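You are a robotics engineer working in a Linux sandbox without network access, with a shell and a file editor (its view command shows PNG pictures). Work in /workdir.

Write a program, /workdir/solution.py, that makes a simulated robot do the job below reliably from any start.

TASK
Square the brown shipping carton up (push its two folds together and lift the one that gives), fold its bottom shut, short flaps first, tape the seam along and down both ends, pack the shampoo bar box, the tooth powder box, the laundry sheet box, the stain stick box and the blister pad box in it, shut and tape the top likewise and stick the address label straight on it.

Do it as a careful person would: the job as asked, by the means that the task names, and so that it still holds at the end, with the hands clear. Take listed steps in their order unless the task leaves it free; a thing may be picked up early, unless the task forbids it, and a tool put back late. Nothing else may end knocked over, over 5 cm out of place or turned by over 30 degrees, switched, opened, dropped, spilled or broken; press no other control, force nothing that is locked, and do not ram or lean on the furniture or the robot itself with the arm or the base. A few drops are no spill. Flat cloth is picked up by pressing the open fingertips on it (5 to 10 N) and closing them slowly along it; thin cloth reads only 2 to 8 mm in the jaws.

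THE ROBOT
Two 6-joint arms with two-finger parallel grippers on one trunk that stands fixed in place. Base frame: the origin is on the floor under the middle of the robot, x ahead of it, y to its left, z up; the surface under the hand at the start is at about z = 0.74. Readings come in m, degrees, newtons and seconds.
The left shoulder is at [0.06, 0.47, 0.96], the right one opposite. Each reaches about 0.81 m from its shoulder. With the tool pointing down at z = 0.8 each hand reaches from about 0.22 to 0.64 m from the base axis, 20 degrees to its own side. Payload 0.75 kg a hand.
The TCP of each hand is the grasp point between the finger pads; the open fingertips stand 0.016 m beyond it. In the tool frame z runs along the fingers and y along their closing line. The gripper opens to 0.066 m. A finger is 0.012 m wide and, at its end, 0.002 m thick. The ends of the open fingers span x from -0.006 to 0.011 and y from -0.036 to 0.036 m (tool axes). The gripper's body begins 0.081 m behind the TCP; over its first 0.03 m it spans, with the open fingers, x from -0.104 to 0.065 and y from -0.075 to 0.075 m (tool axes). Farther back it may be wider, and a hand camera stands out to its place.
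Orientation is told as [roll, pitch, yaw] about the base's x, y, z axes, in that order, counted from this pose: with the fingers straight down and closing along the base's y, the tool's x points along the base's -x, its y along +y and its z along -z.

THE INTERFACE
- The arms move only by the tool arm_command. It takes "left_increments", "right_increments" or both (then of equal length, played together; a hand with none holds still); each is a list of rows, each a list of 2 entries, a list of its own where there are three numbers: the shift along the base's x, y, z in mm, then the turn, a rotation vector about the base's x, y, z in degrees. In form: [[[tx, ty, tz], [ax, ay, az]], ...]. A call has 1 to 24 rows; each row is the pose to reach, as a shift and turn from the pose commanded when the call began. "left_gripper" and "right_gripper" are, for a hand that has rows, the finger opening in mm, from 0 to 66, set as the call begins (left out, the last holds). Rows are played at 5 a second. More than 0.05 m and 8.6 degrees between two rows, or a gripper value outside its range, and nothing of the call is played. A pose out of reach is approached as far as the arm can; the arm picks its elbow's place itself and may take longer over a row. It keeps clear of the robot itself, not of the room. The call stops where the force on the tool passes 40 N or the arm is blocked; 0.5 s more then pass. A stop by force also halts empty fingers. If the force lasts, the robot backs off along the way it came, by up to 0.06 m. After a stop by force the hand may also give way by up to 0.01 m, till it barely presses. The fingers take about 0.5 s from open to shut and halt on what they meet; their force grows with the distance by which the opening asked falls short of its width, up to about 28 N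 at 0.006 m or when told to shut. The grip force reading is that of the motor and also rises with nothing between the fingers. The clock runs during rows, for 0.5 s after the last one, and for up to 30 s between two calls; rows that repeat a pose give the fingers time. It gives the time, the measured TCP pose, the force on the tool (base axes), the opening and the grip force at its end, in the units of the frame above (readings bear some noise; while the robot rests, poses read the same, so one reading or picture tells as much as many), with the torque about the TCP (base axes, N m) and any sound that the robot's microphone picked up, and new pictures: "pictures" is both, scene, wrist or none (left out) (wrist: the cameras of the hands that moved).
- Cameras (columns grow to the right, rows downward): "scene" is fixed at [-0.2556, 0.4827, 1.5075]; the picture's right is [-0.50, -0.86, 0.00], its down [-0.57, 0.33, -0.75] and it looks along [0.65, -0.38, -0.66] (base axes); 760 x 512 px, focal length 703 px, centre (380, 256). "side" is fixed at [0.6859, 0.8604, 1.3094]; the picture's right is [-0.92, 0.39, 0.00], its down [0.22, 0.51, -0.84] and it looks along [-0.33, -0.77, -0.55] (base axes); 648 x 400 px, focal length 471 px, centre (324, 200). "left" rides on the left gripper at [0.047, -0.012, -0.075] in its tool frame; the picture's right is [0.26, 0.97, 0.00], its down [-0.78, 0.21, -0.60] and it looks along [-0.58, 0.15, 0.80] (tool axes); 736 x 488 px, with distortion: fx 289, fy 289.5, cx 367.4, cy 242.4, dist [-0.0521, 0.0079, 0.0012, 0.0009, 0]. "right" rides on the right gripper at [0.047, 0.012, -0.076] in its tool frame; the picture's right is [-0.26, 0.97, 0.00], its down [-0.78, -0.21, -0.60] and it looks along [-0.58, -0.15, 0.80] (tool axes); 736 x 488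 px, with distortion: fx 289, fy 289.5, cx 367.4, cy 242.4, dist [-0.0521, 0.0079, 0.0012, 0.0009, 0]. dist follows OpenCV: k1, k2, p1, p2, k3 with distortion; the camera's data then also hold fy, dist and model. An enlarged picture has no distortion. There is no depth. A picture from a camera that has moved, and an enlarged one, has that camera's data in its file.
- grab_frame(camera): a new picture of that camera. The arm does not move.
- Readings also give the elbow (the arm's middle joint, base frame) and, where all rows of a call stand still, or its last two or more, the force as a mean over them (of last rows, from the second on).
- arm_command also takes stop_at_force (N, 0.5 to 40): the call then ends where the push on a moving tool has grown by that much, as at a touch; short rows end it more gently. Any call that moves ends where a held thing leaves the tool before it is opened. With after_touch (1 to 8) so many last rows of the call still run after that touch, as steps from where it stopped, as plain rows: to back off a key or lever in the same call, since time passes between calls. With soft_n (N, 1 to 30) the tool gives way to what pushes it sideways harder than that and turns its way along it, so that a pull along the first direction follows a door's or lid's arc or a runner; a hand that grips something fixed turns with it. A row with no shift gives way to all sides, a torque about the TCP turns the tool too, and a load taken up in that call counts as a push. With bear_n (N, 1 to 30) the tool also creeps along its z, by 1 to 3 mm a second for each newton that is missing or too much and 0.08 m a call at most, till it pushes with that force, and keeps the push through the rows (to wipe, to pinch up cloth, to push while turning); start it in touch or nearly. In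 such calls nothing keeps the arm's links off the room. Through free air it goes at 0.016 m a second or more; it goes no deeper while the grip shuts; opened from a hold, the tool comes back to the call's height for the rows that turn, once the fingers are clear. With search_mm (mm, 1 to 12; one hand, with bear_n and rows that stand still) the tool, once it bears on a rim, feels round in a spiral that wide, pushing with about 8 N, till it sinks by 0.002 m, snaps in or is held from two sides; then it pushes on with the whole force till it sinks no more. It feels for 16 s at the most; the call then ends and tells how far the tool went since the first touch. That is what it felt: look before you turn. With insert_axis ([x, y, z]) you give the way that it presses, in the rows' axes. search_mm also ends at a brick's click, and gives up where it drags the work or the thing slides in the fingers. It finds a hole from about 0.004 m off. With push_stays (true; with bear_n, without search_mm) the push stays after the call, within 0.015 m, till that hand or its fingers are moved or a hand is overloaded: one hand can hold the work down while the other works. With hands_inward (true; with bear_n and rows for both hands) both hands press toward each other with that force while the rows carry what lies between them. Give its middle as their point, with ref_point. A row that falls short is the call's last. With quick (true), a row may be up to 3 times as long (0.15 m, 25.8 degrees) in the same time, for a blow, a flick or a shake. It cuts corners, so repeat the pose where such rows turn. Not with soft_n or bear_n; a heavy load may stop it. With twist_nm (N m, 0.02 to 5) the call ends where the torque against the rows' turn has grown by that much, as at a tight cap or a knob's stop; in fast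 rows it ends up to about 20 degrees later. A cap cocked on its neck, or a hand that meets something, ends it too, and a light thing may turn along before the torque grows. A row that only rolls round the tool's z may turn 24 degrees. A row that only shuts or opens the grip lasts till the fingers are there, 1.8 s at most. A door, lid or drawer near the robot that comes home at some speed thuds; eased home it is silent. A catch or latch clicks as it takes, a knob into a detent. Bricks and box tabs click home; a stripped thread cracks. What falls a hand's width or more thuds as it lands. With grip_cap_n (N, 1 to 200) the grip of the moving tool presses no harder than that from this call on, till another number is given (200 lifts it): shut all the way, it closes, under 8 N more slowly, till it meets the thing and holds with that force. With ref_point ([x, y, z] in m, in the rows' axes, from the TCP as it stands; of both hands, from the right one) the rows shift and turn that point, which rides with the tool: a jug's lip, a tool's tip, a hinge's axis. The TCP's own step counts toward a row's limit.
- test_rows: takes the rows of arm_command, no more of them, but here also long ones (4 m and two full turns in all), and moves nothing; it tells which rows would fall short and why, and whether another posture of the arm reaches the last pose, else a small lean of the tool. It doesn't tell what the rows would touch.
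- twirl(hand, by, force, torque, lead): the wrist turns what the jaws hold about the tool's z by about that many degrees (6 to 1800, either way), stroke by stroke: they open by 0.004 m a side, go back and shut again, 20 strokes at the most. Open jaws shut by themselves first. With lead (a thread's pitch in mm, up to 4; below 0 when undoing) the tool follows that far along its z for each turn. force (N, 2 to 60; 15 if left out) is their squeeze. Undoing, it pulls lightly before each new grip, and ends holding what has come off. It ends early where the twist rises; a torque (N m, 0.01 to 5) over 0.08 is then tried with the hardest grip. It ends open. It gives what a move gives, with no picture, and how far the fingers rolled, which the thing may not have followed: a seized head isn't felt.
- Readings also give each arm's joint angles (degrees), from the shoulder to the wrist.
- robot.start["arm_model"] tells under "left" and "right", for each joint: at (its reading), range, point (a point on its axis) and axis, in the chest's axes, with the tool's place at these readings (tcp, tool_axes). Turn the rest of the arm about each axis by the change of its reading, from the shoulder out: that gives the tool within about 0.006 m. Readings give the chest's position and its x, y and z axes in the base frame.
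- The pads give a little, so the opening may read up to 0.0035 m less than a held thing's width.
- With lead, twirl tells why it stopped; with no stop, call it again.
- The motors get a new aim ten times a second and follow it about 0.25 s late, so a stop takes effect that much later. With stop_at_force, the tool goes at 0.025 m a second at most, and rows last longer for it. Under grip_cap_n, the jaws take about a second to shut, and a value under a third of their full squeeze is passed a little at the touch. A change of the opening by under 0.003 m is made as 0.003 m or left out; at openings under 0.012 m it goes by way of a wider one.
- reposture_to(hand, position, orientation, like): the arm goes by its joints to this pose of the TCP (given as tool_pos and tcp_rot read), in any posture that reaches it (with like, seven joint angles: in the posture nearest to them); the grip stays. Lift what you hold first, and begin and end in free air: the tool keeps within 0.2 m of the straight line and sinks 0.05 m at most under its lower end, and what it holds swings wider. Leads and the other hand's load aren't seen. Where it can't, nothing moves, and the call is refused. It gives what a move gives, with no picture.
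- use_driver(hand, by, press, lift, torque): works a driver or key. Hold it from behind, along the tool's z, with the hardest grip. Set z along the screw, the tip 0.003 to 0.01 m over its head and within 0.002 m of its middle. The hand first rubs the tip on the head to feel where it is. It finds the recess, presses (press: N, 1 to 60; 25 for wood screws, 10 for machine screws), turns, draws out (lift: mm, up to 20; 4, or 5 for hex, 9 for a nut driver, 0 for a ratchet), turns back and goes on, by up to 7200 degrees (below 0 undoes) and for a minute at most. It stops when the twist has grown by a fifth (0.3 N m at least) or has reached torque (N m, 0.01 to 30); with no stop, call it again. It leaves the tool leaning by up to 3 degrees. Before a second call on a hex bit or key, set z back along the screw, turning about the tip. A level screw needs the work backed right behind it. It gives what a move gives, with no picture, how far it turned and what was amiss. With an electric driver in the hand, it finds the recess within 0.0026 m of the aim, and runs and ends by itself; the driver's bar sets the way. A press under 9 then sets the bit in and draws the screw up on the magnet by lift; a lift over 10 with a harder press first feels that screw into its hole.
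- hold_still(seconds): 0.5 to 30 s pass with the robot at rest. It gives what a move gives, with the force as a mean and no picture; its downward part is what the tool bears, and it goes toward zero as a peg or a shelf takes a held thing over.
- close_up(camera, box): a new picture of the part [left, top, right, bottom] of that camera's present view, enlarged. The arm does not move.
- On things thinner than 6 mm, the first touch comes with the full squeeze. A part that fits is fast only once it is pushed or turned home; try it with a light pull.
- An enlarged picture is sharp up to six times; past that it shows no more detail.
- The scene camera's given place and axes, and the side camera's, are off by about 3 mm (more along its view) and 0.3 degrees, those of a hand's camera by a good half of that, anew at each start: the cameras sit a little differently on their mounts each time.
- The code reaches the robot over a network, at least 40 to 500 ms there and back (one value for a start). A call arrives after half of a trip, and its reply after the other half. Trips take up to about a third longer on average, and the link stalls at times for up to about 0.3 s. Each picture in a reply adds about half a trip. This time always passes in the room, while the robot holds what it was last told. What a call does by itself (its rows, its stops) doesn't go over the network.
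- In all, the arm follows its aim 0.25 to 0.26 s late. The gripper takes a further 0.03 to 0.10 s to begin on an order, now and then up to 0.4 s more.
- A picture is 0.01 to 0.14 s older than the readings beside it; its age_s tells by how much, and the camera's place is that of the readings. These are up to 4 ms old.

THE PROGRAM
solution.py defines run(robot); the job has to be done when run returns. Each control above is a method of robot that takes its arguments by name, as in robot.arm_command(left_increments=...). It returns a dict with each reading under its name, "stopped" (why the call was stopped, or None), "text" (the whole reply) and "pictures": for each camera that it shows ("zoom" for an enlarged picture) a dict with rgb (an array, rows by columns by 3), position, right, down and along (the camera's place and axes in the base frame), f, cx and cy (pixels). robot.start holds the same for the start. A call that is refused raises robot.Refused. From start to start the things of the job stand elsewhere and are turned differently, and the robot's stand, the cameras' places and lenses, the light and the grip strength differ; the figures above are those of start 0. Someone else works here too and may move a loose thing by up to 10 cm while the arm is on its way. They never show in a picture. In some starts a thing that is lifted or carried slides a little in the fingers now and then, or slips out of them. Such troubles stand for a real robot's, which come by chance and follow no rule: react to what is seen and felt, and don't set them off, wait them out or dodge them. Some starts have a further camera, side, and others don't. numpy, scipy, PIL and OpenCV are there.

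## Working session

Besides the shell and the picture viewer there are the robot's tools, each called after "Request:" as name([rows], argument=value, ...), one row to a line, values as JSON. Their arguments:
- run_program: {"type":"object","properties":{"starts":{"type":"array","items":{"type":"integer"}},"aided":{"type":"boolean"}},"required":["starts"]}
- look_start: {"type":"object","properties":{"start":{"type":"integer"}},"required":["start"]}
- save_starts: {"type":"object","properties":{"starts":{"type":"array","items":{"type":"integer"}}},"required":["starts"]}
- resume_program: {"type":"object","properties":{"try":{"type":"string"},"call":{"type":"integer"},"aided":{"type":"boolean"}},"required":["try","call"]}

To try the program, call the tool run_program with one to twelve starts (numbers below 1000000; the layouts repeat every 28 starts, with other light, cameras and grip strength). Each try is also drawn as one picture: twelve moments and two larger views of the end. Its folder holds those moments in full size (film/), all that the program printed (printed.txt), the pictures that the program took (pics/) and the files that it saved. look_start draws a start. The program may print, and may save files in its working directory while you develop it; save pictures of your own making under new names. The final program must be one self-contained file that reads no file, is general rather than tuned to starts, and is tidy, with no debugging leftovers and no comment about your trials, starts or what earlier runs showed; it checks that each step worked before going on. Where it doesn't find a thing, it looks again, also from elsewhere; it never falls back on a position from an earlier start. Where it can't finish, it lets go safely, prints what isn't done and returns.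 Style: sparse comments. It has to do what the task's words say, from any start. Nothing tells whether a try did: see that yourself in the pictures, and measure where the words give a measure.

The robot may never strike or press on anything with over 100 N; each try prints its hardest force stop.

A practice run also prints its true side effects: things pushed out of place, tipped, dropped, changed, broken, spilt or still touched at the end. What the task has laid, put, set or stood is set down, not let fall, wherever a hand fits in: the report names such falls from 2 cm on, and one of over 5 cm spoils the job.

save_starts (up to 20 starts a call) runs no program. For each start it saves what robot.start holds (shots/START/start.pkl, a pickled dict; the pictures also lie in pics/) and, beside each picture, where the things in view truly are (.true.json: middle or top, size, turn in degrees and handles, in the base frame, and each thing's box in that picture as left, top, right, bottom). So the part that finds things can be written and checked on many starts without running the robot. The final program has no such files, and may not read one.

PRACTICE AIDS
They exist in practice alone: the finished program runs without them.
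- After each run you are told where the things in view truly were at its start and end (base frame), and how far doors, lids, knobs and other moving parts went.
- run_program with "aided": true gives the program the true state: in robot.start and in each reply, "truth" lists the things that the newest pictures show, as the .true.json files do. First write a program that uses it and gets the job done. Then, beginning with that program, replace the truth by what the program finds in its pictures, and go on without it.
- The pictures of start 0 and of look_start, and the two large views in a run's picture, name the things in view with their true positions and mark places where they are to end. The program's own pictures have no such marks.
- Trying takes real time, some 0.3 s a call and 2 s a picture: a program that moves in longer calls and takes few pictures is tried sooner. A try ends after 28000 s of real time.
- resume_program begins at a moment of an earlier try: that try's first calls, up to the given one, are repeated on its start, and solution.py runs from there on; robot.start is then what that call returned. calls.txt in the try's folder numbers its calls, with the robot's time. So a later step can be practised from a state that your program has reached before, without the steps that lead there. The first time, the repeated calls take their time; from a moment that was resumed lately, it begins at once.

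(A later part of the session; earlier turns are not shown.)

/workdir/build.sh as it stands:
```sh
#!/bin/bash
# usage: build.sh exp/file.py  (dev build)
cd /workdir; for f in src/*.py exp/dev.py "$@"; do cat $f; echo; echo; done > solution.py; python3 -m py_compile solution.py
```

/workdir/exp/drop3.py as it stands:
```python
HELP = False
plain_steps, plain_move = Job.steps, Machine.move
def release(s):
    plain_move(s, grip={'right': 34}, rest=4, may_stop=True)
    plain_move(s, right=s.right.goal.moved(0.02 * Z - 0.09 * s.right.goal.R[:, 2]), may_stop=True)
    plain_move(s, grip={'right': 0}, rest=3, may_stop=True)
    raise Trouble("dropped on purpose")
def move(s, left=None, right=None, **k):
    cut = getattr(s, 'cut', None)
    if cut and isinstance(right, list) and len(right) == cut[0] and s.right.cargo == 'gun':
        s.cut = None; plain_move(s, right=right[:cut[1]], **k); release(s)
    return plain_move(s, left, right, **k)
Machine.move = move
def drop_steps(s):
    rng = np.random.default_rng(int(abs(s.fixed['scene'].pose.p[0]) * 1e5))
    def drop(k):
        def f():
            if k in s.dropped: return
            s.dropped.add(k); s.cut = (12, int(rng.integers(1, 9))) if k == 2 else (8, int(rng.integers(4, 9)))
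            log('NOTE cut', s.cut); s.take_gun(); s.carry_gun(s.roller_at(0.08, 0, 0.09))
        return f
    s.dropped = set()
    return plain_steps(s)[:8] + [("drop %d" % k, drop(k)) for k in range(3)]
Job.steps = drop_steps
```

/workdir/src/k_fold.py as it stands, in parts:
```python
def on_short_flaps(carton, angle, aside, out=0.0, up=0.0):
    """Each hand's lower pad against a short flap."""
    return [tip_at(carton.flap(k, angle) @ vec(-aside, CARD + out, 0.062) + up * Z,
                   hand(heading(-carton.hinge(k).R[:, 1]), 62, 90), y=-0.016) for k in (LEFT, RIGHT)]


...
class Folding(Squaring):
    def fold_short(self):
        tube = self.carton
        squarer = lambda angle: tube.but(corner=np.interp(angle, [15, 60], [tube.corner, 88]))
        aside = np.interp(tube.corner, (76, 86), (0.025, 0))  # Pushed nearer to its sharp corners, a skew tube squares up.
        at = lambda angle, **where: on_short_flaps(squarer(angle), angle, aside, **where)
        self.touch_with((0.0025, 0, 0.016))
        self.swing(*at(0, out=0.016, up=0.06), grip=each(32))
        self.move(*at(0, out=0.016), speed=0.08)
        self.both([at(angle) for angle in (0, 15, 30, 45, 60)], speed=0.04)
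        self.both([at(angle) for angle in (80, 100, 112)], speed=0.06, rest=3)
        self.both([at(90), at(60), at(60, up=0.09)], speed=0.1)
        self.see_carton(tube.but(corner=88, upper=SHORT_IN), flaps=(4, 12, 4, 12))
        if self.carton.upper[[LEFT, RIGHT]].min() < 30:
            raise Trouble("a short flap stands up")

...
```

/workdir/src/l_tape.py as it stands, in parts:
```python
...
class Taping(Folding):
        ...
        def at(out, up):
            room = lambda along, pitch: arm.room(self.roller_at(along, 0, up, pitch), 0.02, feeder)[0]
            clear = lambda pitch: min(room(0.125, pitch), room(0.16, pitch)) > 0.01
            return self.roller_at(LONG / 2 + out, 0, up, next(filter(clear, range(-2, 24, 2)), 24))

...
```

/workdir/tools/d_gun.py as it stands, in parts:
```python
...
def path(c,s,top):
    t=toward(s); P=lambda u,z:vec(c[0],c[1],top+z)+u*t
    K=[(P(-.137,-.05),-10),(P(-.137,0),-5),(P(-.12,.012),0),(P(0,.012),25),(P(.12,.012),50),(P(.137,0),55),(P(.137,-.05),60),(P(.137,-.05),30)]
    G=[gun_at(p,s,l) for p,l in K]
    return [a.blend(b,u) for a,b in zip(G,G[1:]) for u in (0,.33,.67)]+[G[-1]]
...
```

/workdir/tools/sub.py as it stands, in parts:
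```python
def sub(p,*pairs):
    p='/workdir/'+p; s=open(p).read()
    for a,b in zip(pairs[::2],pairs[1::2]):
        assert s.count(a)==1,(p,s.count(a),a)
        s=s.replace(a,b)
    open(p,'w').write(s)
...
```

```bash
cd /workdir; python - <<'EOF'
import sys; sys.path.insert(0, 'tools')
from sub import *
sub('src/k_fold.py', "at = lambda angle, **where: on_short_flaps(squarer(angle), angle, aside, **where)", "at = lambda angle, aside=aside, **where: on_short_flaps(squarer(angle), angle, aside, **where)",
"at(60, up=0.09)], speed=0.1)", "at(60, 0, up=0.09)], speed=0.1)")
EOF
python tools/wrap.py; rm -rf old/src_083; cp -r src old/src_083; ./build.sh exp/drop3.py
```

```text
(no output)
```

Request:
run_program(starts=[47,39,37,52,42,45,33,38,49,36], aided=true)

```text
start 47: the program ran to its end; ended at 505 s after 321 calls; force stops 2, the hardest at 47 N; side effects: wj gun on the floor; picture: runs/083_start47/film.png
truly, at the start (base frame, m): brown shipping carton middle [0.498, 0.195, 0.742], turned -87.0 degrees; shampoo bar box middle [0.444, 0.383, 0.757], turned -67.0 degrees; brown shipping carton inside top [0.453, 0.193, 0.828], turned -87.0 degrees; tooth powder box middle [0.46, 0.587, 0.758], turned -41.0 degrees; laundry sheet box middle [0.705, 0.459, 0.755], turned 101.0 degrees; stain stick box middle [0.706, 0.176, 0.756], turned -135.0 degrees; blister pad box middle [0.592, 0.396, 0.753], turned -60.0 degrees; address label middle [0.536, -0.395, 0.815], turned -77.0 degrees; brown shipping carton left bottom flap middle [0.406, 0.226, 0.749], turned to 0.0 degrees (shut 90.0, open 0.0); brown shipping carton back bottom flap middle [0.412, 0.021, 0.752], turned to 0.0 degrees (shut 90.0, open 0.0); brown shipping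 carton left wall middle [0.496, 0.23, 0.749], turned to 2.0 degrees (shut 90.0, open 0.0); brown shipping carton front bottom flap middle [0.404, 0.19, 0.742], turned to 0.0 degrees (shut 90.0, open 0.0); brown shipping carton left top flap middle [0.586, 0.234, 0.749], turned to 0.0 degrees (shut 90.0, open 0.0); brown shipping carton back wall middle [0.506, 0.025, 0.752], turned to 178.0 degrees (shut 90.0, open 0.0); brown shipping carton front top flap middle [0.591, 0.2, 0.742], turned to 0.0 degrees (shut 90.0, open 0.0); brown shipping carton back top flap middle [0.6, 0.03, 0.752], turned to 0.0 degrees (shut 90.0, open 0.0)
truly, at the end (base frame, m): brown shipping carton middle [0.377, 0.02, 0.876], turned -90.0 degrees; shampoo bar box middle [0.444, 0.383, 0.757], turned -67.0 degrees; brown shipping carton inside top [0.464, 0.02, 0.921], turned -90.0 degrees; tooth powder box middle [0.46, 0.587, 0.758], turned -41.0 degrees; laundry sheet box middle [0.642, 0.461, 0.755], turned 101.0 degrees; stain stick box middle [0.565, 0.659, 0.756], turned 176.0 degrees; blister pad box middle [0.514, 0.479, 0.753], turned -180.0 degrees; address label middle [0.536, -0.395, 0.815], turned -77.0 degrees; brown shipping carton left bottom flap middle [0.464, 0.099, 0.925], turned to 87.5 degrees (shut 90.0, open 0.0); brown shipping carton left wall middle [0.464, 0.142, 0.876], turned to 89.9 degrees (shut 90.0, open 0.0); brown shipping carton right bottom flap middle [0.464, -0.058, 0.925], turned to 87.5 degrees (shut 90.0, open 0.0); brown shipping carton right wall middle [0.464, -0.102, 0.876], turned to 89.9 degrees (shut 90.0, open 0.0); brown shipping carton front bottom flap middle [0.411, 0.02, 0.954], turned to 52.3 degrees (shut 90.0, open 0.0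); brown shipping carton back bottom flap middle [0.517, 0.02, 0.954], turned to 52.3 degrees (shut 90.0, open 0.0); brown shipping carton left top flap middle [0.464, 0.142, 0.787], turned to 0.3 degrees (shut 90.0, open 0.0); brown shipping carton right top flap middle [0.464, -0.102, 0.787], turned to -0.0 degrees (shut 90.0, open 0.0)
truly, parts that move: brown shipping carton left bottom flap turns from 90 (shut) to 0 (open) degrees: 0 at the start, 0 to 108.3 on the way, 87.5 at the end; brown shipping carton back bottom flap turns from 90 (shut) to 0 (open) degrees: 0 at the start, -9 to 90.3 on the way, 52.3 at the end; brown shipping carton left wall turns from 90 (shut) to 0 (open) degrees: 2 at the start, 2 to 135 on the way, 89.9 at the end; brown shipping carton front bottom flap turns from 90 (shut) to 0 (open) degrees: 0 at the start, -1.2 to 90.3 on the way, 52.3 at the end; brown shipping carton left top flap turns from 90 (shut) to 0 (open) degrees: 0 at the start, 0 to 0.4 on the way, 0.3 at the end; brown shipping carton back wall turns from 90 (shut) to 0 (open) degrees: 178 at the start, 45 to 178 on the way, 90.1 at the end; brown shipping carton front top flap turns from 90 (shut) to 0 (open) degrees: 0 at the start, 0 to 5 on the way, 1.5 at the end; brown shipping carton back top flap turns from 90 (shut) to 0 (open) degrees: 0 at the start, -2.1 to 4.6 on the way, 0.7 at the end
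Gave up: the tape gun is not to be seen where it should be. Not done: drop 0; drop 1; drop 2

start 39: the program ran to its end; ended at 536 s after 327 calls; force stops 0; side effects: none; picture: runs/083_start39/film.png
truly, at the start (base frame, m): brown shipping carton middle [0.503, 0.155, 0.742], turned -90.0 degrees; shampoo bar box middle [0.362, 0.343, 0.757], turned 88.0 degrees; brown shipping carton inside top [0.458, 0.155, 0.828], turned -90.0 degrees; tooth powder box middle [0.376, 0.525, 0.758], turned -56.0 degrees; laundry sheet box middle [0.483, 0.38, 0.755], turned -88.0 degrees; stain stick box middle [0.604, 0.411, 0.756], turned 93.0 degrees; blister pad box middle [0.733, 0.414, 0.753], turned -45.0 degrees; address label middle [0.613, -0.38, 0.815], turned -90.0 degrees; brown shipping carton back bottom flap middle [0.409, -0.015, 0.752], turned to 0.0 degrees (shut 90.0, open 0.0); brown shipping carton right bottom flap middle [0.413, -0.05, 0.745], turned to -0.0 degrees (shut 90.0, open 0.0); brown shipping carton left bottom flap middle [0.413, 0.19, 0.749], turned to 0.0 degrees (shut 90.0, open 0.0); brown shipping carton front bottom flap middle [0.409, 0.155, 0.742], turned to 0.0 degrees (shut 90.0, open 0.0); brown shipping carton back wall middle [0.503, -0.015, 0.752], turned to 178.0 degrees (shut 90.0, open 0.0); brown shipping carton right wall middle [0.503, -0.05, 0.745], turned to 2.0 degrees (shut 90.0, open 0.0); brown shipping carton left wall middle [0.503, 0.19, 0.749], turned to 2.0 degrees (shut 90.0, open 0.0); brown shipping carton back top flap middle [0.597, -0.015, 0.752], turned to 0.0 degrees (shut 90.0, open 0.0)
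truly, at the end (base frame, m): brown shipping carton middle [0.274, 0.21, 0.872], turned -98.0 degrees; shampoo bar box middle [0.362, 0.359, 0.757], turned 80.0 degrees; brown shipping carton inside top [0.358, 0.198, 0.919], turned -98.0 degrees; tooth powder box middle [0.376, 0.525, 0.758], turned -56.0 degrees; laundry sheet box middle [0.483, 0.38, 0.755], turned -88.0 degrees; stain stick box middle [0.604, 0.411, 0.756], turned 93.0 degrees; blister pad box middle [0.438, 0.645, 0.753], turned -2.0 degrees; address label middle [0.613, -0.381, 0.815], turned -90.0 degrees; red tape gun middle [0.518, -0.244, 0.769], turned 10.0 degrees; brown shipping carton left bottom flap middle [0.369, 0.276, 0.923], turned to 87.4 degrees (shut 90.0, open 0.0); brown shipping carton front bottom flap middle [0.305, 0.205, 0.95], turned to 51.5 degrees (shut 90.0, open 0.0); brown shipping carton back bottom flap middle [0.41, 0.191, 0.954], turned to 51.1 degrees (shut 90.0, open 0.0); brown shipping carton left wall middle [0.376, 0.319, 0.875], turned to 89.9 degrees (shut 90.0, open 0.0); label feeder middle [0.639, -0.381, 0.777], turned -90.0 degrees; brown shipping carton right bottom flap middle [0.347, 0.12, 0.923], turned to 87.4 degrees (shut 90.0, open 0.0); brown shipping carton back wall middle [0.446, 0.186, 0.877], turned to 90.1 degrees (shut 90.0, open 0.0)
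truly, parts that move: brown shipping carton back bottom flap turns from 90 (shut) to 0 (open) degrees: 0 at the start, -9.9 to 90.3 on the way, 51.1 at the end; brown shipping carton right bottom flap turns from 90 (shut) to 0 (open) degrees: -0 at the start, -0 to 109.1 on the way, 87.4 at the end; brown shipping carton left bottom flap turns from 90 (shut) to 0 (open) degrees: 0 at the start, 0 to 109.2 on the way, 87.4 at the end; brown shipping carton front bottom flap turns from 90 (shut) to 0 (open) degrees: 0 at the start, -1.5 to 90.3 on the way, 51.5 at the end; brown shipping carton back wall turns from 90 (shut) to 0 (open) degrees: 178 at the start, 45 to 178 on the way, 90.1 at the end; brown shipping carton right wall turns from 90 (shut) to 0 (open) degrees: 2 at the start, 2 to 135 on the way, 89.9 at the end; brown shipping carton left wall turns from 90 (shut) to 0 (open) degrees: 2 at the start, 2 to 135 on the way, 89.9 at the end; brown shipping carton back top flap turns from 90 (shut) to 0 (open) degrees: 0 at the start, 0 to 2 on the way, 2 at the end

start 37: the program ran to its end; ended at 625 s after 399 calls; force stops 0; side effects: none; picture: runs/083_start37/film.png
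truly, at the start (base frame, m): brown shipping carton middle [0.447, 0.091, 0.742], turned -94.0 degrees; shampoo bar box middle [0.374, 0.376, 0.757], turned -178.0 degrees; brown shipping carton inside top [0.402, 0.095, 0.828], turned -94.0 degrees; tooth powder box middle [0.51, 0.356, 0.758], turned -23.0 degrees; laundry sheet box middle [0.598, 0.466, 0.755], turned 5.0 degrees; stain stick box middle [0.545, 0.561, 0.756], turned -170.0 degrees; blister pad box middle [0.732, 0.308, 0.753], turned -6.0 degrees; address label middle [0.538, -0.456, 0.815], turned -97.0 degrees; brown shipping carton back bottom flap middle [0.34, -0.071, 0.752], turned to 0.0 degrees (shut 90.0, open 0.0); brown shipping carton front bottom flap middle [0.353, 0.098, 0.742], turned to 0.0 degrees (shut 90.0, open 0.0); brown shipping carton back wall middle [0.434, -0.078, 0.752], turned to 178.0 degrees (shut 90.0, open 0.0); brown shipping carton left bottom flap middle [0.36, 0.133, 0.749], turned to 0.0 degrees (shut 90.0, open 0.0); brown shipping carton left wall middle [0.449, 0.126, 0.749], turned to 2.0 degrees (shut 90.0, open 0.0); brown shipping carton back top flap middle [0.527, -0.085, 0.752], turned to 0.0 degrees (shut 90.0, open 0.0); brown shipping carton front top flap middle [0.54, 0.084, 0.742], turned to 0.0 degrees (shut 90.0, open 0.0); brown shipping carton left top flap middle [0.539, 0.119, 0.749], turned to 0.0 degrees (shut 90.0, open 0.0)
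truly, at the end (base frame, m): brown shipping carton middle [0.296, 0.116, 0.876], turned -82.0 degrees; shampoo bar box middle [0.374, 0.376, 0.757], turned -178.0 degrees; brown shipping carton inside top [0.382, 0.128, 0.921], turned -82.0 degrees; tooth powder box middle [0.51, 0.356, 0.758], turned -23.0 degrees; laundry sheet box middle [0.598, 0.466, 0.755], turned 5.0 degrees; stain stick box middle [0.545, 0.561, 0.756], turned -170.0 degrees; blister pad box middle [0.444, 0.624, 0.753], turned 46.0 degrees; address label middle [0.538, -0.457, 0.815], turned -97.0 degrees; brown shipping carton right bottom flap middle [0.393, 0.05, 0.925], turned to 87.5 degrees (shut 90.0, open 0.0); brown shipping carton right wall middle [0.399, 0.007, 0.876], turned to 89.9 degrees (shut 90.0, open 0.0); brown shipping carton front bottom flap middle [0.329, 0.121, 0.954], turned to 51.8 degrees (shut 90.0, open 0.0); brown shipping carton left bottom flap middle [0.37, 0.206, 0.925], turned to 87.5 degrees (shut 90.0, open 0.0); brown shipping carton left wall middle [0.364, 0.249, 0.876], turned to 89.9 degrees (shut 90.0, open 0.0); brown shipping carton back bottom flap middle [0.434, 0.136, 0.954], turned to 51.9 degrees (shut 90.0, open 0.0); brown shipping carton right top flap middle [0.399, 0.008, 0.787], turned to 0.7 degrees (shut 90.0, open 0.0); red tape gun middle [0.385, -0.162, 0.769], turned -66.0 degrees
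truly, parts that move: brown shipping carton back bottom flap turns from 90 (shut) to 0 (open) degrees: 0 at the start, -9.4 to 90.3 on the way, 51.9 at the end; brown shipping carton front bottom flap turns from 90 (shut) to 0 (open) degrees: 0 at the start, -1.5 to 90.3 on the way, 51.8 at the end; brown shipping carton back wall turns from 90 (shut) to 0 (open) degrees: 178 at the start, 45 to 178 on the way, 90.1 at the end; brown shipping carton left bottom flap turns from 90 (shut) to 0 (open) degrees: 0 at the start, 0 to 106.4 on the way, 87.5 at the end; brown shipping carton left wall turns from 90 (shut) to 0 (open) degrees: 2 at the start, 2 to 135 on the way, 89.9 at the end; brown shipping carton back top flap turns from 90 (shut) to 0 (open) degrees: 0 at the start, -0.9 to 7.6 on the way, 1.5 at the end; brown shipping carton front top flap turns from 90 (shut) to 0 (open) degrees: 0 at the start, -6.6 to 3.9 on the way, -0.6 at the end; brown shipping carton left top flap turns from 90 (shut) to 0 (open) degrees: 0 at the start, 0 to 0.2 on the way, 0.2 at the end
Gave up: the arms were stopped: out of reach. Not done: drop 2

start 52: the program ran to its end; ended at 601 s after 385 calls; force stops 0; side effects: none; picture: runs/083_start52/film.png
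truly, at the start (base frame, m): brown shipping carton middle [0.403, 0.055, 0.742], turned -90.0 degrees; shampoo bar box middle [0.269, 0.313, 0.757], turned 33.0 degrees; brown shipping carton inside top [0.358, 0.055, 0.828], turned -90.0 degrees; tooth powder box middle [0.503, 0.239, 0.758], turned 34.0 degrees; laundry sheet box middle [0.577, 0.371, 0.755], turned -21.0 degrees; stain stick box middle [0.44, 0.406, 0.756], turned 2.0 degrees; blister pad box middle [0.603, -0.06, 0.753], turned 166.0 degrees; address label middle [0.513, -0.48, 0.815], turned -90.0 degrees; brown shipping carton back bottom flap middle [0.309, -0.115, 0.752], turned to 0.0 degrees (shut 90.0, open 0.0); brown shipping carton back wall middle [0.403, -0.115, 0.752], turned to 178.0 degrees (shut 90.0, open 0.0); brown shipping carton front bottom flap middle [0.309, 0.055, 0.742], turned to 0.0 degrees (shut 90.0, open 0.0); brown shipping carton left bottom flap middle [0.313, 0.09, 0.749], turned to 0.0 degrees (shut 90.0, open 0.0); brown shipping carton left wall middle [0.403, 0.09, 0.749], turned to 2.0 degrees (shut 90.0, open 0.0); brown shipping carton back top flap middle [0.497, -0.115, 0.752], turned to 0.0 degrees (shut 90.0, open 0.0); brown shipping carton left top flap middle [0.493, 0.09, 0.749], turned to 0.0 degrees (shut 90.0, open 0.0); brown shipping carton front top flap middle [0.497, 0.055, 0.742], turned to 0.0 degrees (shut 90.0, open 0.0)
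truly, at the end (base frame, m): brown shipping carton middle [0.27, 0.038, 0.876], turned -90.0 degrees; shampoo bar box middle [0.269, 0.313, 0.757], turned 33.0 degrees; brown shipping carton inside top [0.357, 0.039, 0.921], turned -90.0 degrees; tooth powder box middle [0.474, 0.516, 0.758], turned 31.0 degrees; laundry sheet box middle [0.577, 0.371, 0.755], turned -21.0 degrees; stain stick box middle [0.44, 0.406, 0.756], turned 2.0 degrees; blister pad box middle [0.434, 0.298, 0.753], turned 155.0 degrees; address label middle [0.513, -0.48, 0.815], turned -90.0 degrees; red tape gun middle [0.419, -0.347, 0.769], turned 10.0 degrees; brown shipping carton left bottom flap middle [0.356, 0.117, 0.925], turned to 87.6 degrees (shut 90.0, open 0.0); label feeder middle [0.539, -0.48, 0.777], turned -90.0 degrees; brown shipping carton left wall middle [0.356, 0.16, 0.876], turned to 89.7 degrees (shut 90.0, open 0.0); brown shipping carton front bottom flap middle [0.304, 0.038, 0.954], turned to 52.1 degrees (shut 90.0, open 0.0); brown shipping carton right wall middle [0.358, -0.083, 0.876], turned to 89.7 degrees (shut 90.0, open 0.0); brown shipping carton back bottom flap middle [0.41, 0.038, 0.954], turned to 51.9 degrees (shut 90.0, open 0.0); brown shipping carton right top flap middle [0.357, -0.082, 0.787], turned to 1.5 degrees (shut 90.0, open 0.0)
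truly, parts that move: brown shipping carton back bottom flap turns from 90 (shut) to 0 (open) degrees: 0 at the start, -9.6 to 90.3 on the way, 51.9 at the end; brown shipping carton back wall turns from 90 (shut) to 0 (open) degrees: 178 at the start, 45 to 178 on the way, 90.3 at the end; brown shipping carton front bottom flap turns from 90 (shut) to 0 (open) degrees: 0 at the start, -1.5 to 90.3 on the way, 52.1 at the end; brown shipping carton left bottom flap turns from 90 (shut) to 0 (open) degrees: 0 at the start, 0 to 109.1 on the way, 87.6 at the end; brown shipping carton left wall turns from 90 (shut) to 0 (open) degrees: 2 at the start, 2 to 135 on the way, 89.7 at the end; brown shipping carton back top flap turns from 90 (shut) to 0 (open) degrees: 0 at the start, -1.7 to 1.2 on the way, 0.1 at the end; brown shipping carton left top flap turns from 90 (shut) to 0 (open) degrees: 0 at the start, 0 to 0.1 on the way, 0.1 at the end; brown shipping carton front top flap turns from 90 (shut) to 0 (open) degrees: 0 at the start, 0 to 3.7 on the way, 1.3 at the end

start 42: the program ran to its end; ended at 640 s after 427 calls; force stops 0; side effects: none; picture: runs/083_start42/film.png
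truly, at the start (base frame, m): brown shipping carton middle [0.371, 0.06, 0.742], turned -94.0 degrees; shampoo bar box middle [0.429, 0.24, 0.757], turned 29.0 degrees; brown shipping carton inside top [0.326, 0.063, 0.828], turned -94.0 degrees; tooth powder box middle [0.243, 0.387, 0.758], turned -123.0 degrees; laundry sheet box middle [0.6, 0.073, 0.755], turned -116.0 degrees; stain stick box middle [0.423, 0.42, 0.756], turned 128.0 degrees; blister pad box middle [0.577, 0.256, 0.753], turned 100.0 degrees; address label middle [0.499, -0.502, 0.815], turned -112.0 degrees; brown shipping carton back wall middle [0.36, -0.109, 0.752], turned to 178.0 degrees (shut 90.0, open 0.0); brown shipping carton back bottom flap middle [0.266, -0.103, 0.752], turned to 0.0 degrees (shut 90.0, open 0.0); brown shipping carton back top flap middle [0.453, -0.115, 0.752], turned to 0.0 degrees (shut 90.0, open 0.0); brown shipping carton left wall middle [0.373, 0.096, 0.749], turned to 2.0 degrees (shut 90.0, open 0.0); brown shipping carton front bottom flap middle [0.277, 0.066, 0.742], turned to 0.0 degrees (shut 90.0, open 0.0); brown shipping carton left bottom flap middle [0.283, 0.101, 0.749], turned to 0.0 degrees (shut 90.0, open 0.0); brown shipping carton front top flap middle [0.464, 0.055, 0.742], turned to 0.0 degrees (shut 90.0, open 0.0); brown shipping carton left top flap middle [0.463, 0.09, 0.749], turned to 0.0 degrees (shut 90.0, open 0.0)
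truly, at the end (base frame, m): brown shipping carton middle [0.258, 0.034, 0.876], turned -71.0 degrees; shampoo bar box middle [0.466, 0.563, 0.757], turned 12.0 degrees; brown shipping carton inside top [0.34, 0.061, 0.921], turned -71.0 degrees; tooth powder box middle [0.243, 0.387, 0.758], turned -123.0 degrees; laundry sheet box middle [0.543, 0.462, 0.755], turned -2.0 degrees; stain stick box middle [0.423, 0.42, 0.756], turned 128.0 degrees; blister pad box middle [0.577, 0.256, 0.753], turned 100.0 degrees; address label middle [0.499, -0.502, 0.815], turned -112.0 degrees; red tape gun middle [0.381, -0.31, 0.769], turned 19.0 degrees; brown shipping carton left bottom flap middle [0.315, 0.136, 0.925], turned to 87.4 degrees (shut 90.0, open 0.0); brown shipping carton left wall middle [0.301, 0.177, 0.876], turned to 89.9 degrees (shut 90.0, open 0.0); brown shipping carton back bottom flap middle [0.39, 0.078, 0.954], turned to 51.8 degrees (shut 90.0, open 0.0); brown shipping carton front bottom flap middle [0.29, 0.044, 0.954], turned to 51.8 degrees (shut 90.0, open 0.0); label feeder middle [0.523, -0.512, 0.777], turned -112.0 degrees; brown shipping carton right wall middle [0.379, -0.054, 0.876], turned to 89.9 degrees (shut 90.0, open 0.0); brown shipping carton right top flap middle [0.378, -0.053, 0.787], turned to 1.3 degrees (shut 90.0, open 0.0)
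truly, parts that move: brown shipping carton back wall turns from 90 (shut) to 0 (open) degrees: 178 at the start, 45 to 178 on the way, 90.1 at the end; brown shipping carton back bottom flap turns from 90 (shut) to 0 (open) degrees: 0 at the start, -9.1 to 90.3 on the way, 51.8 at the end; brown shipping carton back top flap turns from 90 (shut) to 0 (open) degrees: 0 at the start, -0.6 to 4.2 on the way, 0.6 at the end; brown shipping carton left wall turns from 90 (shut) to 0 (open) degrees: 2 at the start, 2 to 135 on the way, 89.9 at the end; brown shipping carton front bottom flap turns from 90 (shut) to 0 (open) degrees: 0 at the start, -1.3 to 90.3 on the way, 51.8 at the end; brown shipping carton left bottom flap turns from 90 (shut) to 0 (open) degrees: 0 at the start, 0 to 108.4 on the way, 87.4 at the end; brown shipping carton front top flap turns from 90 (shut) to 0 (open) degrees: 0 at the start, -0.4 to 1.4 on the way, 0.2 at the end; brown shipping carton left top flap turns from 90 (shut) to 0 (open) degrees: 0 at the start, 0 to 0.4 on the way, 0.3 at the end

start 45: the program ran to its end; ended at 654 s after 399 calls; force stops 1, the hardest at 45 N; side effects: none; picture: runs/083_start45/film.png
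truly, at the start (base frame, m): brown shipping carton middle [0.293, 0.069, 0.742], turned -90.0 degrees; shampoo bar box middle [0.388, 0.483, 0.757], turned 154.0 degrees; brown shipping carton inside top [0.249, 0.069, 0.828], turned -90.0 degrees; tooth powder box middle [0.26, 0.483, 0.758], turned -83.0 degrees; laundry sheet box middle [0.318, 0.314, 0.755], turned -169.0 degrees; stain stick box middle [0.579, 0.354, 0.756], turned -153.0 degrees; blister pad box middle [0.564, 0.072, 0.753], turned -122.0 degrees; address label middle [0.527, -0.458, 0.815], turned -69.0 degrees; brown shipping carton back top flap middle [0.386, -0.102, 0.752], turned to 0.0 degrees (shut 90.0, open 0.0); brown shipping carton back wall middle [0.292, -0.101, 0.752], turned to 178.0 degrees (shut 90.0, open 0.0); brown shipping carton front top flap middle [0.387, 0.068, 0.742], turned to 0.0 degrees (shut 90.0, open 0.0); brown shipping carton left top flap middle [0.383, 0.103, 0.749], turned to 0.0 degrees (shut 90.0, open 0.0); brown shipping carton back bottom flap middle [0.198, -0.1, 0.752], turned to 0.0 degrees (shut 90.0, open 0.0); brown shipping carton left wall middle [0.293, 0.104, 0.749], turned to 2.0 degrees (shut 90.0, open 0.0); brown shipping carton front bottom flap middle [0.199, 0.07, 0.742], turned to 0.0 degrees (shut 90.0, open 0.0); brown shipping carton left bottom flap middle [0.203, 0.105, 0.749], turned to 0.0 degrees (shut 90.0, open 0.0)
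truly, at the end (base frame, m): brown shipping carton middle [0.219, 0.184, 0.876], turned -93.0 degrees; shampoo bar box middle [0.388, 0.483, 0.757], turned 154.0 degrees; brown shipping carton inside top [0.305, 0.179, 0.921], turned -93.0 degrees; tooth powder box middle [0.26, 0.483, 0.758], turned -83.0 degrees; laundry sheet box middle [0.317, 0.327, 0.755], turned 177.0 degrees; stain stick box middle [0.579, 0.354, 0.756], turned -153.0 degrees; blister pad box middle [0.464, 0.584, 0.753], turned -165.0 degrees; address label middle [0.527, -0.458, 0.815], turned -69.0 degrees; red tape gun middle [0.369, -0.299, 0.769], turned -7.0 degrees; brown shipping carton front bottom flap middle [0.253, 0.182, 0.954], turned to 52.0 degrees (shut 90.0, open 0.0); brown shipping carton left bottom flap middle [0.31, 0.257, 0.925], turned to 87.4 degrees (shut 90.0, open 0.0); brown shipping carton back bottom flap middle [0.358, 0.176, 0.954], turned to 52.0 degrees (shut 90.0, open 0.0); brown shipping carton left wall middle [0.313, 0.3, 0.876], turned to 89.9 degrees (shut 90.0, open 0.0); brown shipping carton right bottom flap middle [0.301, 0.1, 0.925], turned to 87.4 degrees (shut 90.0, open 0.0); brown shipping carton back wall middle [0.392, 0.174, 0.876], turned to 90.1 degrees (shut 90.0, open 0.0); brown shipping carton left top flap middle [0.313, 0.299, 0.787], turned to 1.3 degrees (shut 90.0, open 0.0)
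truly, parts that move: brown shipping carton back top flap turns from 90 (shut) to 0 (open) degrees: 0 at the start, -1.6 to 4.4 on the way, 0.8 at the end; brown shipping carton back wall turns from 90 (shut) to 0 (open) degrees: 178 at the start, 45 to 178 on the way, 90.1 at the end; brown shipping carton front top flap turns from 90 (shut) to 0 (open) degrees: 0 at the start, -0.2 to 0.2 on the way, -0.2 at the end; brown shipping carton left top flap turns from 90 (shut) to 0 (open) degrees: 0 at the start, 0 to 1.3 on the way, 1.3 at the end; brown shipping carton back bottom flap turns from 90 (shut) to 0 (open) degrees: 0 at the start, -9.4 to 90.3 on the way, 52 at the end; brown shipping carton left wall turns from 90 (shut) to 0 (open) degrees: 2 at the start, 2 to 135 on the way, 89.9 at the end; brown shipping carton front bottom flap turns from 90 (shut) to 0 (open) degrees: 0 at the start, -1.1 to 90.3 on the way, 52 at the end; brown shipping carton left bottom flap turns from 90 (shut) to 0 (open) degrees: 0 at the start, 0 to 97.6 on the way, 87.4 at the end

start 33: the program ran to its end; ended at 616 s after 410 calls; force stops 1, the hardest at 53 N; side effects: none; picture: runs/083_start33/film.png
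truly, at the start (base frame, m): brown shipping carton middle [0.361, 0.037, 0.742], turned -93.0 degrees; shampoo bar box middle [0.392, 0.432, 0.757], turned -22.0 degrees; brown shipping carton inside top [0.316, 0.04, 0.828], turned -93.0 degrees; tooth powder box middle [0.272, 0.453, 0.758], turned 14.0 degrees; laundry sheet box middle [0.365, 0.311, 0.755], turned 123.0 degrees; stain stick box middle [0.636, 0.083, 0.756], turned 31.0 degrees; blister pad box middle [0.552, 0.203, 0.753], turned -8.0 degrees; address label middle [0.627, -0.488, 0.815], turned -102.0 degrees; brown shipping carton back bottom flap middle [0.257, -0.127, 0.752], turned to 0.0 degrees (shut 90.0, open 0.0); brown shipping carton back wall middle [0.351, -0.132, 0.752], turned to 178.0 degrees (shut 90.0, open 0.0); brown shipping carton front bottom flap middle [0.267, 0.043, 0.742], turned to 0.0 degrees (shut 90.0, open 0.0); brown shipping carton left bottom flap middle [0.273, 0.078, 0.749], turned to 0.0 degrees (shut 90.0, open 0.0); brown shipping carton left wall middle [0.363, 0.072, 0.749], turned to 2.0 degrees (shut 90.0, open 0.0); brown shipping carton left top flap middle [0.452, 0.067, 0.749], turned to 0.0 degrees (shut 90.0, open 0.0); brown shipping carton back top flap middle [0.445, -0.138, 0.752], turned to 0.0 degrees (shut 90.0, open 0.0); brown shipping carton front top flap middle [0.454, 0.032, 0.742], turned to 0.0 degrees (shut 90.0, open 0.0)
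truly, at the end (base frame, m): brown shipping carton middle [0.225, 0.117, 0.876], turned -76.0 degrees; shampoo bar box middle [0.392, 0.432, 0.757], turned -22.0 degrees; brown shipping carton inside top [0.309, 0.137, 0.921], turned -76.0 degrees; tooth powder box middle [0.462, 0.586, 0.758], turned 40.0 degrees; laundry sheet box middle [0.424, 0.304, 0.755], turned -25.0 degrees; stain stick box middle [0.524, 0.488, 0.756], turned 26.0 degrees; blister pad box middle [0.502, 0.367, 0.753], turned 166.0 degrees; address label middle [0.627, -0.488, 0.815], turned -102.0 degrees; brown shipping carton left bottom flap middle [0.291, 0.214, 0.925], turned to 87.4 degrees (shut 90.0, open 0.0); brown shipping carton left wall middle [0.281, 0.256, 0.876], turned to 89.9 degrees (shut 90.0, open 0.0); brown shipping carton right bottom flap middle [0.328, 0.061, 0.925], turned to 87.4 degrees (shut 90.0, open 0.0); brown shipping carton right wall middle [0.338, 0.019, 0.876], turned to 89.9 degrees (shut 90.0, open 0.0); brown shipping carton front bottom flap middle [0.258, 0.125, 0.954], turned to 51.5 degrees (shut 90.0, open 0.0); brown shipping carton back bottom flap middle [0.361, 0.15, 0.954], turned to 51.5 degrees (shut 90.0, open 0.0); brown shipping carton left top flap middle [0.281, 0.256, 0.787], turned to 0.1 degrees (shut 90.0, open 0.0); brown shipping carton right top flap middle [0.338, 0.019, 0.787], turned to 0.9 degrees (shut 90.0, open 0.0)
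truly, parts that move: brown shipping carton back bottom flap turns from 90 (shut) to 0 (open) degrees: 0 at the start, -9.7 to 90.3 on the way, 51.5 at the end; brown shipping carton back wall turns from 90 (shut) to 0 (open) degrees: 178 at the start, 45 to 178 on the way, 90.1 at the end; brown shipping carton front bottom flap turns from 90 (shut) to 0 (open) degrees: 0 at the start, -1.4 to 90.3 on the way, 51.5 at the end; brown shipping carton left bottom flap turns from 90 (shut) to 0 (open) degrees: 0 at the start, 0 to 110.6 on the way, 87.4 at the end; brown shipping carton left wall turns from 90 (shut) to 0 (open) degrees: 2 at the start, 2 to 135 on the way, 89.9 at the end; brown shipping carton left top flap turns from 90 (shut) to 0 (open) degrees: 0 at the start, 0 to 0.1 on the way, 0.1 at the end; brown shipping carton back top flap turns from 90 (shut) to 0 (open) degrees: 0 at the start, -1.4 to 2 on the way, 0.3 at the end; brown shipping carton front top flap turns from 90 (shut) to 0 (open) degrees: 0 at the start, -0.2 to 4.3 on the way, 1.3 at the end

start 38: the program ran to its end; ended at 665 s after 450 calls; force stops 0; side effects: none; picture: runs/083_start38/film.png
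truly, at the start (base frame, m): brown shipping carton middle [0.453, 0.205, 0.742], turned -91.0 degrees; shampoo bar box middle [0.412, 0.452, 0.757], turned 90.0 degrees; brown shipping carton inside top [0.409, 0.206, 0.828], turned -91.0 degrees; tooth powder box middle [0.312, 0.414, 0.758], turned 48.0 degrees; laundry sheet box middle [0.524, 0.569, 0.755], turned -46.0 degrees; stain stick box middle [0.647, 0.419, 0.756], turned -125.0 degrees; blister pad box middle [0.55, 0.436, 0.753], turned -83.0 degrees; address label middle [0.5, -0.352, 0.815], turned -122.0 degrees; brown shipping carton back bottom flap middle [0.357, 0.036, 0.752], turned to 0.0 degrees (shut 90.0, open 0.0); brown shipping carton back wall middle [0.451, 0.035, 0.752], turned to 178.0 degrees (shut 90.0, open 0.0); brown shipping carton front bottom flap middle [0.36, 0.206, 0.742], turned to 0.0 degrees (shut 90.0, open 0.0); brown shipping carton left bottom flap middle [0.364, 0.241, 0.749], turned to 0.0 degrees (shut 90.0, open 0.0); brown shipping carton left wall middle [0.454, 0.24, 0.749], turned to 2.0 degrees (shut 90.0, open 0.0); brown shipping carton back top flap middle [0.544, 0.033, 0.752], turned to 0.0 degrees (shut 90.0, open 0.0); red tape gun middle [0.491, -0.158, 0.769], turned 17.0 degrees; brown shipping carton front top flap middle [0.547, 0.203, 0.742], turned to 0.0 degrees (shut 90.0, open 0.0)
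truly, at the end (base frame, m): brown shipping carton middle [0.286, 0.063, 0.876], turned -85.0 degrees; shampoo bar box middle [0.412, 0.452, 0.757], turned 90.0 degrees; brown shipping carton inside top [0.373, 0.071, 0.921], turned -85.0 degrees; tooth powder box middle [0.312, 0.414, 0.758], turned 48.0 degrees; laundry sheet box middle [0.524, 0.569, 0.755], turned -46.0 degrees; stain stick box middle [0.647, 0.419, 0.756], turned -125.0 degrees; blister pad box middle [0.55, 0.436, 0.753], turned -83.0 degrees; address label middle [0.5, -0.354, 0.815], turned -122.0 degrees; red tape gun middle [0.493, -0.159, 0.769], turned 15.0 degrees; brown shipping carton right wall middle [0.384, -0.05, 0.876], turned to 89.9 degrees (shut 90.0, open 0.0); brown shipping carton right top flap middle [0.384, -0.05, 0.787], turned to 0.6 degrees (shut 90.0, open 0.0); brown shipping carton right bottom flap middle [0.38, -0.007, 0.925], turned to 87.5 degrees (shut 90.0, open 0.0); label feeder middle [0.522, -0.368, 0.777], turned -122.0 degrees; brown shipping carton left bottom flap middle [0.365, 0.15, 0.925], turned to 87.5 degrees (shut 90.0, open 0.0); brown shipping carton left wall middle [0.361, 0.193, 0.876], turned to 89.9 degrees (shut 90.0, open 0.0); brown shipping carton back wall middle [0.459, 0.079, 0.876], turned to 90.1 degrees (shut 90.0, open 0.0)
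truly, parts that move: brown shipping carton back bottom flap turns from 90 (shut) to 0 (open) degrees: 0 at the start, -8 to 90.3 on the way, 52.2 at the end; brown shipping carton back wall turns from 90 (shut) to 0 (open) degrees: 178 at the start, 45 to 178 on the way, 90.1 at the end; brown shipping carton front bottom flap turns from 90 (shut) to 0 (open) degrees: 0 at the start, -1.5 to 90.3 on the way, 52.2 at the end; brown shipping carton left bottom flap turns from 90 (shut) to 0 (open) degrees: 0 at the start, 0 to 110 on the way, 87.5 at the end; brown shipping carton left wall turns from 90 (shut) to 0 (open) degrees: 2 at the start, 2 to 135 on the way, 89.9 at the end; brown shipping carton back top flap turns from 90 (shut) to 0 (open) degrees: 0 at the start, -0.5 to 1.2 on the way, 1.1 at the end; brown shipping carton front top flap turns from 90 (shut) to 0 (open) degrees: 0 at the start, -0.3 to 3.2 on the way, 0.9 at the end; brown shipping carton right bottom flap turns from 90 (shut) to 0 (open) degrees: -0 at the start, -0 to 107.5 on the way, 87.5 at the end

start 49: the program ran to its end; ended at 496 s after 307 calls; force stops 0; side effects: none; picture: runs/083_start49/film.png
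truly, at the start (base frame, m): brown shipping carton middle [0.431, 0.182, 0.742], turned -86.0 degrees; shampoo bar box middle [0.391, 0.42, 0.757], turned -93.0 degrees; brown shipping carton inside top [0.386, 0.179, 0.828], turned -86.0 degrees; tooth powder box middle [0.41, 0.576, 0.758], turned -131.0 degrees; laundry sheet box middle [0.574, 0.414, 0.755], turned -89.0 degrees; stain stick box middle [0.691, 0.47, 0.756], turned -165.0 degrees; blister pad box middle [0.696, 0.264, 0.753], turned 68.0 degrees; address label middle [0.635, -0.369, 0.815], turned -74.0 degrees; brown shipping carton back bottom flap middle [0.349, 0.006, 0.752], turned to 0.0 degrees (shut 90.0, open 0.0); brown shipping carton back wall middle [0.442, 0.012, 0.752], turned to 178.0 degrees (shut 90.0, open 0.0); brown shipping carton front bottom flap middle [0.337, 0.175, 0.742], turned to 0.0 degrees (shut 90.0, open 0.0); brown shipping carton left bottom flap middle [0.338, 0.211, 0.749], turned to 0.0 degrees (shut 90.0, open 0.0); brown shipping carton back top flap middle [0.536, 0.019, 0.752], turned to 0.0 degrees (shut 90.0, open 0.0); brown shipping carton left wall middle [0.428, 0.217, 0.749], turned to 2.0 degrees (shut 90.0, open 0.0); brown shipping carton left top flap middle [0.518, 0.223, 0.749], turned to 0.0 degrees (shut 90.0, open 0.0); red tape gun middle [0.525, -0.179, 0.769], turned 6.0 degrees
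truly, at the end (base frame, m): brown shipping carton middle [0.264, 0.167, 0.871], turned -101.0 degrees; shampoo bar box middle [0.391, 0.42, 0.757], turned -93.0 degrees; brown shipping carton inside top [0.348, 0.15, 0.919], turned -101.0 degrees; tooth powder box middle [0.41, 0.576, 0.758], turned -131.0 degrees; laundry sheet box middle [0.574, 0.414, 0.755], turned -89.0 degrees; stain stick box middle [0.691, 0.47, 0.756], turned -165.0 degrees; blister pad box middle [0.606, 0.295, 0.753], turned 67.0 degrees; address label middle [0.635, -0.369, 0.815], turned -74.0 degrees; red tape gun middle [0.521, -0.182, 0.769], turned 7.0 degrees; brown shipping carton left bottom flap middle [0.363, 0.228, 0.923], turned to 87.4 degrees (shut 90.0, open 0.0); brown shipping carton left wall middle [0.374, 0.27, 0.875], turned to 89.9 degrees (shut 90.0, open 0.0); brown shipping carton front bottom flap middle [0.295, 0.161, 0.95], turned to 51.6 degrees (shut 90.0, open 0.0); brown shipping carton back bottom flap middle [0.399, 0.14, 0.953], turned to 51.6 degrees (shut 90.0, open 0.0); brown shipping carton right wall middle [0.326, 0.031, 0.873], turned to 89.9 degrees (shut 90.0, open 0.0); brown shipping carton right top flap middle [0.329, 0.031, 0.783], turned to 0.6 degrees (shut 90.0, open 0.0); label feeder middle [0.66, -0.362, 0.777], turned -74.0 degrees
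truly, parts that move: brown shipping carton back bottom flap turns from 90 (shut) to 0 (open) degrees: 0 at the start, -9.7 to 90.3 on the way, 51.6 at the end; brown shipping carton back wall turns from 90 (shut) to 0 (open) degrees: 178 at the start, 45 to 178 on the way, 90.1 at the end; brown shipping carton front bottom flap turns from 90 (shut) to 0 (open) degrees: 0 at the start, -1.9 to 90.3 on the way, 51.6 at the end; brown shipping carton left bottom flap turns from 90 (shut) to 0 (open) degrees: 0 at the start, 0 to 108.7 on the way, 87.4 at the end; brown shipping carton back top flap turns from 90 (shut) to 0 (open) degrees: 0 at the start, -1.7 to 1.8 on the way, 1.4 at the end; brown shipping carton left wall turns from 90 (shut) to 0 (open) degrees: 2 at the start, 2 to 135 on the way, 89.9 at the end; brown shipping carton left top flap turns from 90 (shut) to 0 (open) degrees: 0 at the start, 0 to 0.7 on the way, 0.7 at the end; brown shipping carton front top flap turns from 90 (shut) to 0 (open) degrees: 0 at the start, -0.9 to 4.3 on the way, 0.8 at the end

start 36: the program ran to its end; ended at 643 s after 391 calls; force stops 2, the hardest at 47 N; side effects: none; picture: runs/083_start36/film.png
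truly, at the start (base frame, m): brown shipping carton middle [0.444, 0.15, 0.742], turned -113.0 degrees; shampoo bar box middle [0.274, 0.347, 0.757], turned -158.0 degrees; brown shipping carton inside top [0.403, 0.167, 0.828], turned -113.0 degrees; tooth powder box middle [0.365, 0.501, 0.758], turned 77.0 degrees; laundry sheet box middle [0.465, 0.393, 0.755], turned -105.0 degrees; stain stick box middle [0.63, 0.135, 0.756], turned -147.0 degrees; blister pad box middle [0.568, 0.437, 0.753], turned -170.0 degrees; address label middle [0.471, -0.408, 0.815], turned -109.0 degrees; brown shipping carton back bottom flap middle [0.291, 0.03, 0.752], turned to 0.0 degrees (shut 90.0, open 0.0); brown shipping carton right bottom flap middle [0.281, -0.004, 0.745], turned to -0.0 degrees (shut 90.0, open 0.0); brown shipping carton back wall middle [0.378, -0.007, 0.752], turned to 178.0 degrees (shut 90.0, open 0.0); brown shipping carton right wall middle [0.364, -0.039, 0.745], turned to 2.0 degrees (shut 90.0, open 0.0); brown shipping carton back top flap middle [0.464, -0.043, 0.752], turned to 0.0 degrees (shut 90.0, open 0.0); brown shipping carton right top flap middle [0.447, -0.074, 0.745], turned to -0.0 degrees (shut 90.0, open 0.0); brown shipping carton front bottom flap middle [0.357, 0.186, 0.742], turned to 0.0 degrees (shut 90.0, open 0.0); brown shipping carton left bottom flap middle [0.375, 0.217, 0.749], turned to 0.0 degrees (shut 90.0, open 0.0)
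truly, at the end (base frame, m): brown shipping carton middle [0.207, 0.117, 0.876], turned -91.0 degrees; shampoo bar box middle [0.274, 0.347, 0.757], turned -158.0 degrees; brown shipping carton inside top [0.293, 0.115, 0.921], turned -91.0 degrees; tooth powder box middle [0.365, 0.501, 0.758], turned 77.0 degrees; laundry sheet box middle [0.465, 0.393, 0.755], turned -105.0 degrees; stain stick box middle [0.467, 0.559, 0.756], turned 143.0 degrees; blister pad box middle [0.568, 0.437, 0.753], turned -170.0 degrees; address label middle [0.471, -0.408, 0.815], turned -109.0 degrees; brown shipping carton left bottom flap middle [0.295, 0.194, 0.925], turned to 87.4 degrees (shut 90.0, open 0.0); brown shipping carton right bottom flap middle [0.292, 0.037, 0.925], turned to 87.4 degrees (shut 90.0, open 0.0); brown shipping carton left wall middle [0.295, 0.237, 0.876], turned to 89.9 degrees (shut 90.0, open 0.0); brown shipping carton right wall middle [0.292, -0.007, 0.876], turned to 89.9 degrees (shut 90.0, open 0.0); brown shipping carton front bottom flap middle [0.24, 0.116, 0.954], turned to 51.6 degrees (shut 90.0, open 0.0); brown shipping carton back bottom flap middle [0.346, 0.114, 0.954], turned to 51.6 degrees (shut 90.0, open 0.0); brown shipping carton left top flap middle [0.295, 0.237, 0.787], turned to 0.4 degrees (shut 90.0, open 0.0); brown shipping carton right top flap middle [0.292, -0.007, 0.787], turned to -0.0 degrees (shut 90.0, open 0.0)
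truly, parts that move: brown shipping carton back bottom flap turns from 90 (shut) to 0 (open) degrees: 0 at the start, -8.1 to 90.3 on the way, 51.6 at the end; brown shipping carton right bottom flap turns from 90 (shut) to 0 (open) degrees: -0 at the start, -0 to 108.1 on the way, 87.4 at the end; brown shipping carton back wall turns from 90 (shut) to 0 (open) degrees: 178 at the start, 45 to 178 on the way, 90.1 at the end; brown shipping carton right wall turns from 90 (shut) to 0 (open) degrees: 2 at the start, 2 to 135 on the way, 89.9 at the end; brown shipping carton back top flap turns from 90 (shut) to 0 (open) degrees: 0 at the start, -0.6 to 0.8 on the way, 0.4 at the end; brown shipping carton right top flap turns from 90 (shut) to 0 (open) degrees: -0 at the start, -0 to -0 on the way, -0 at the end; brown shipping carton front bottom flap turns from 90 (shut) to 0 (open) degrees: 0 at the start, -1.5 to 90.3 on the way, 51.6 at the end; brown shipping carton left bottom flap turns from 90 (shut) to 0 (open) degrees: 0 at the start, 0 to 107 on the way, 87.4 at the end
```

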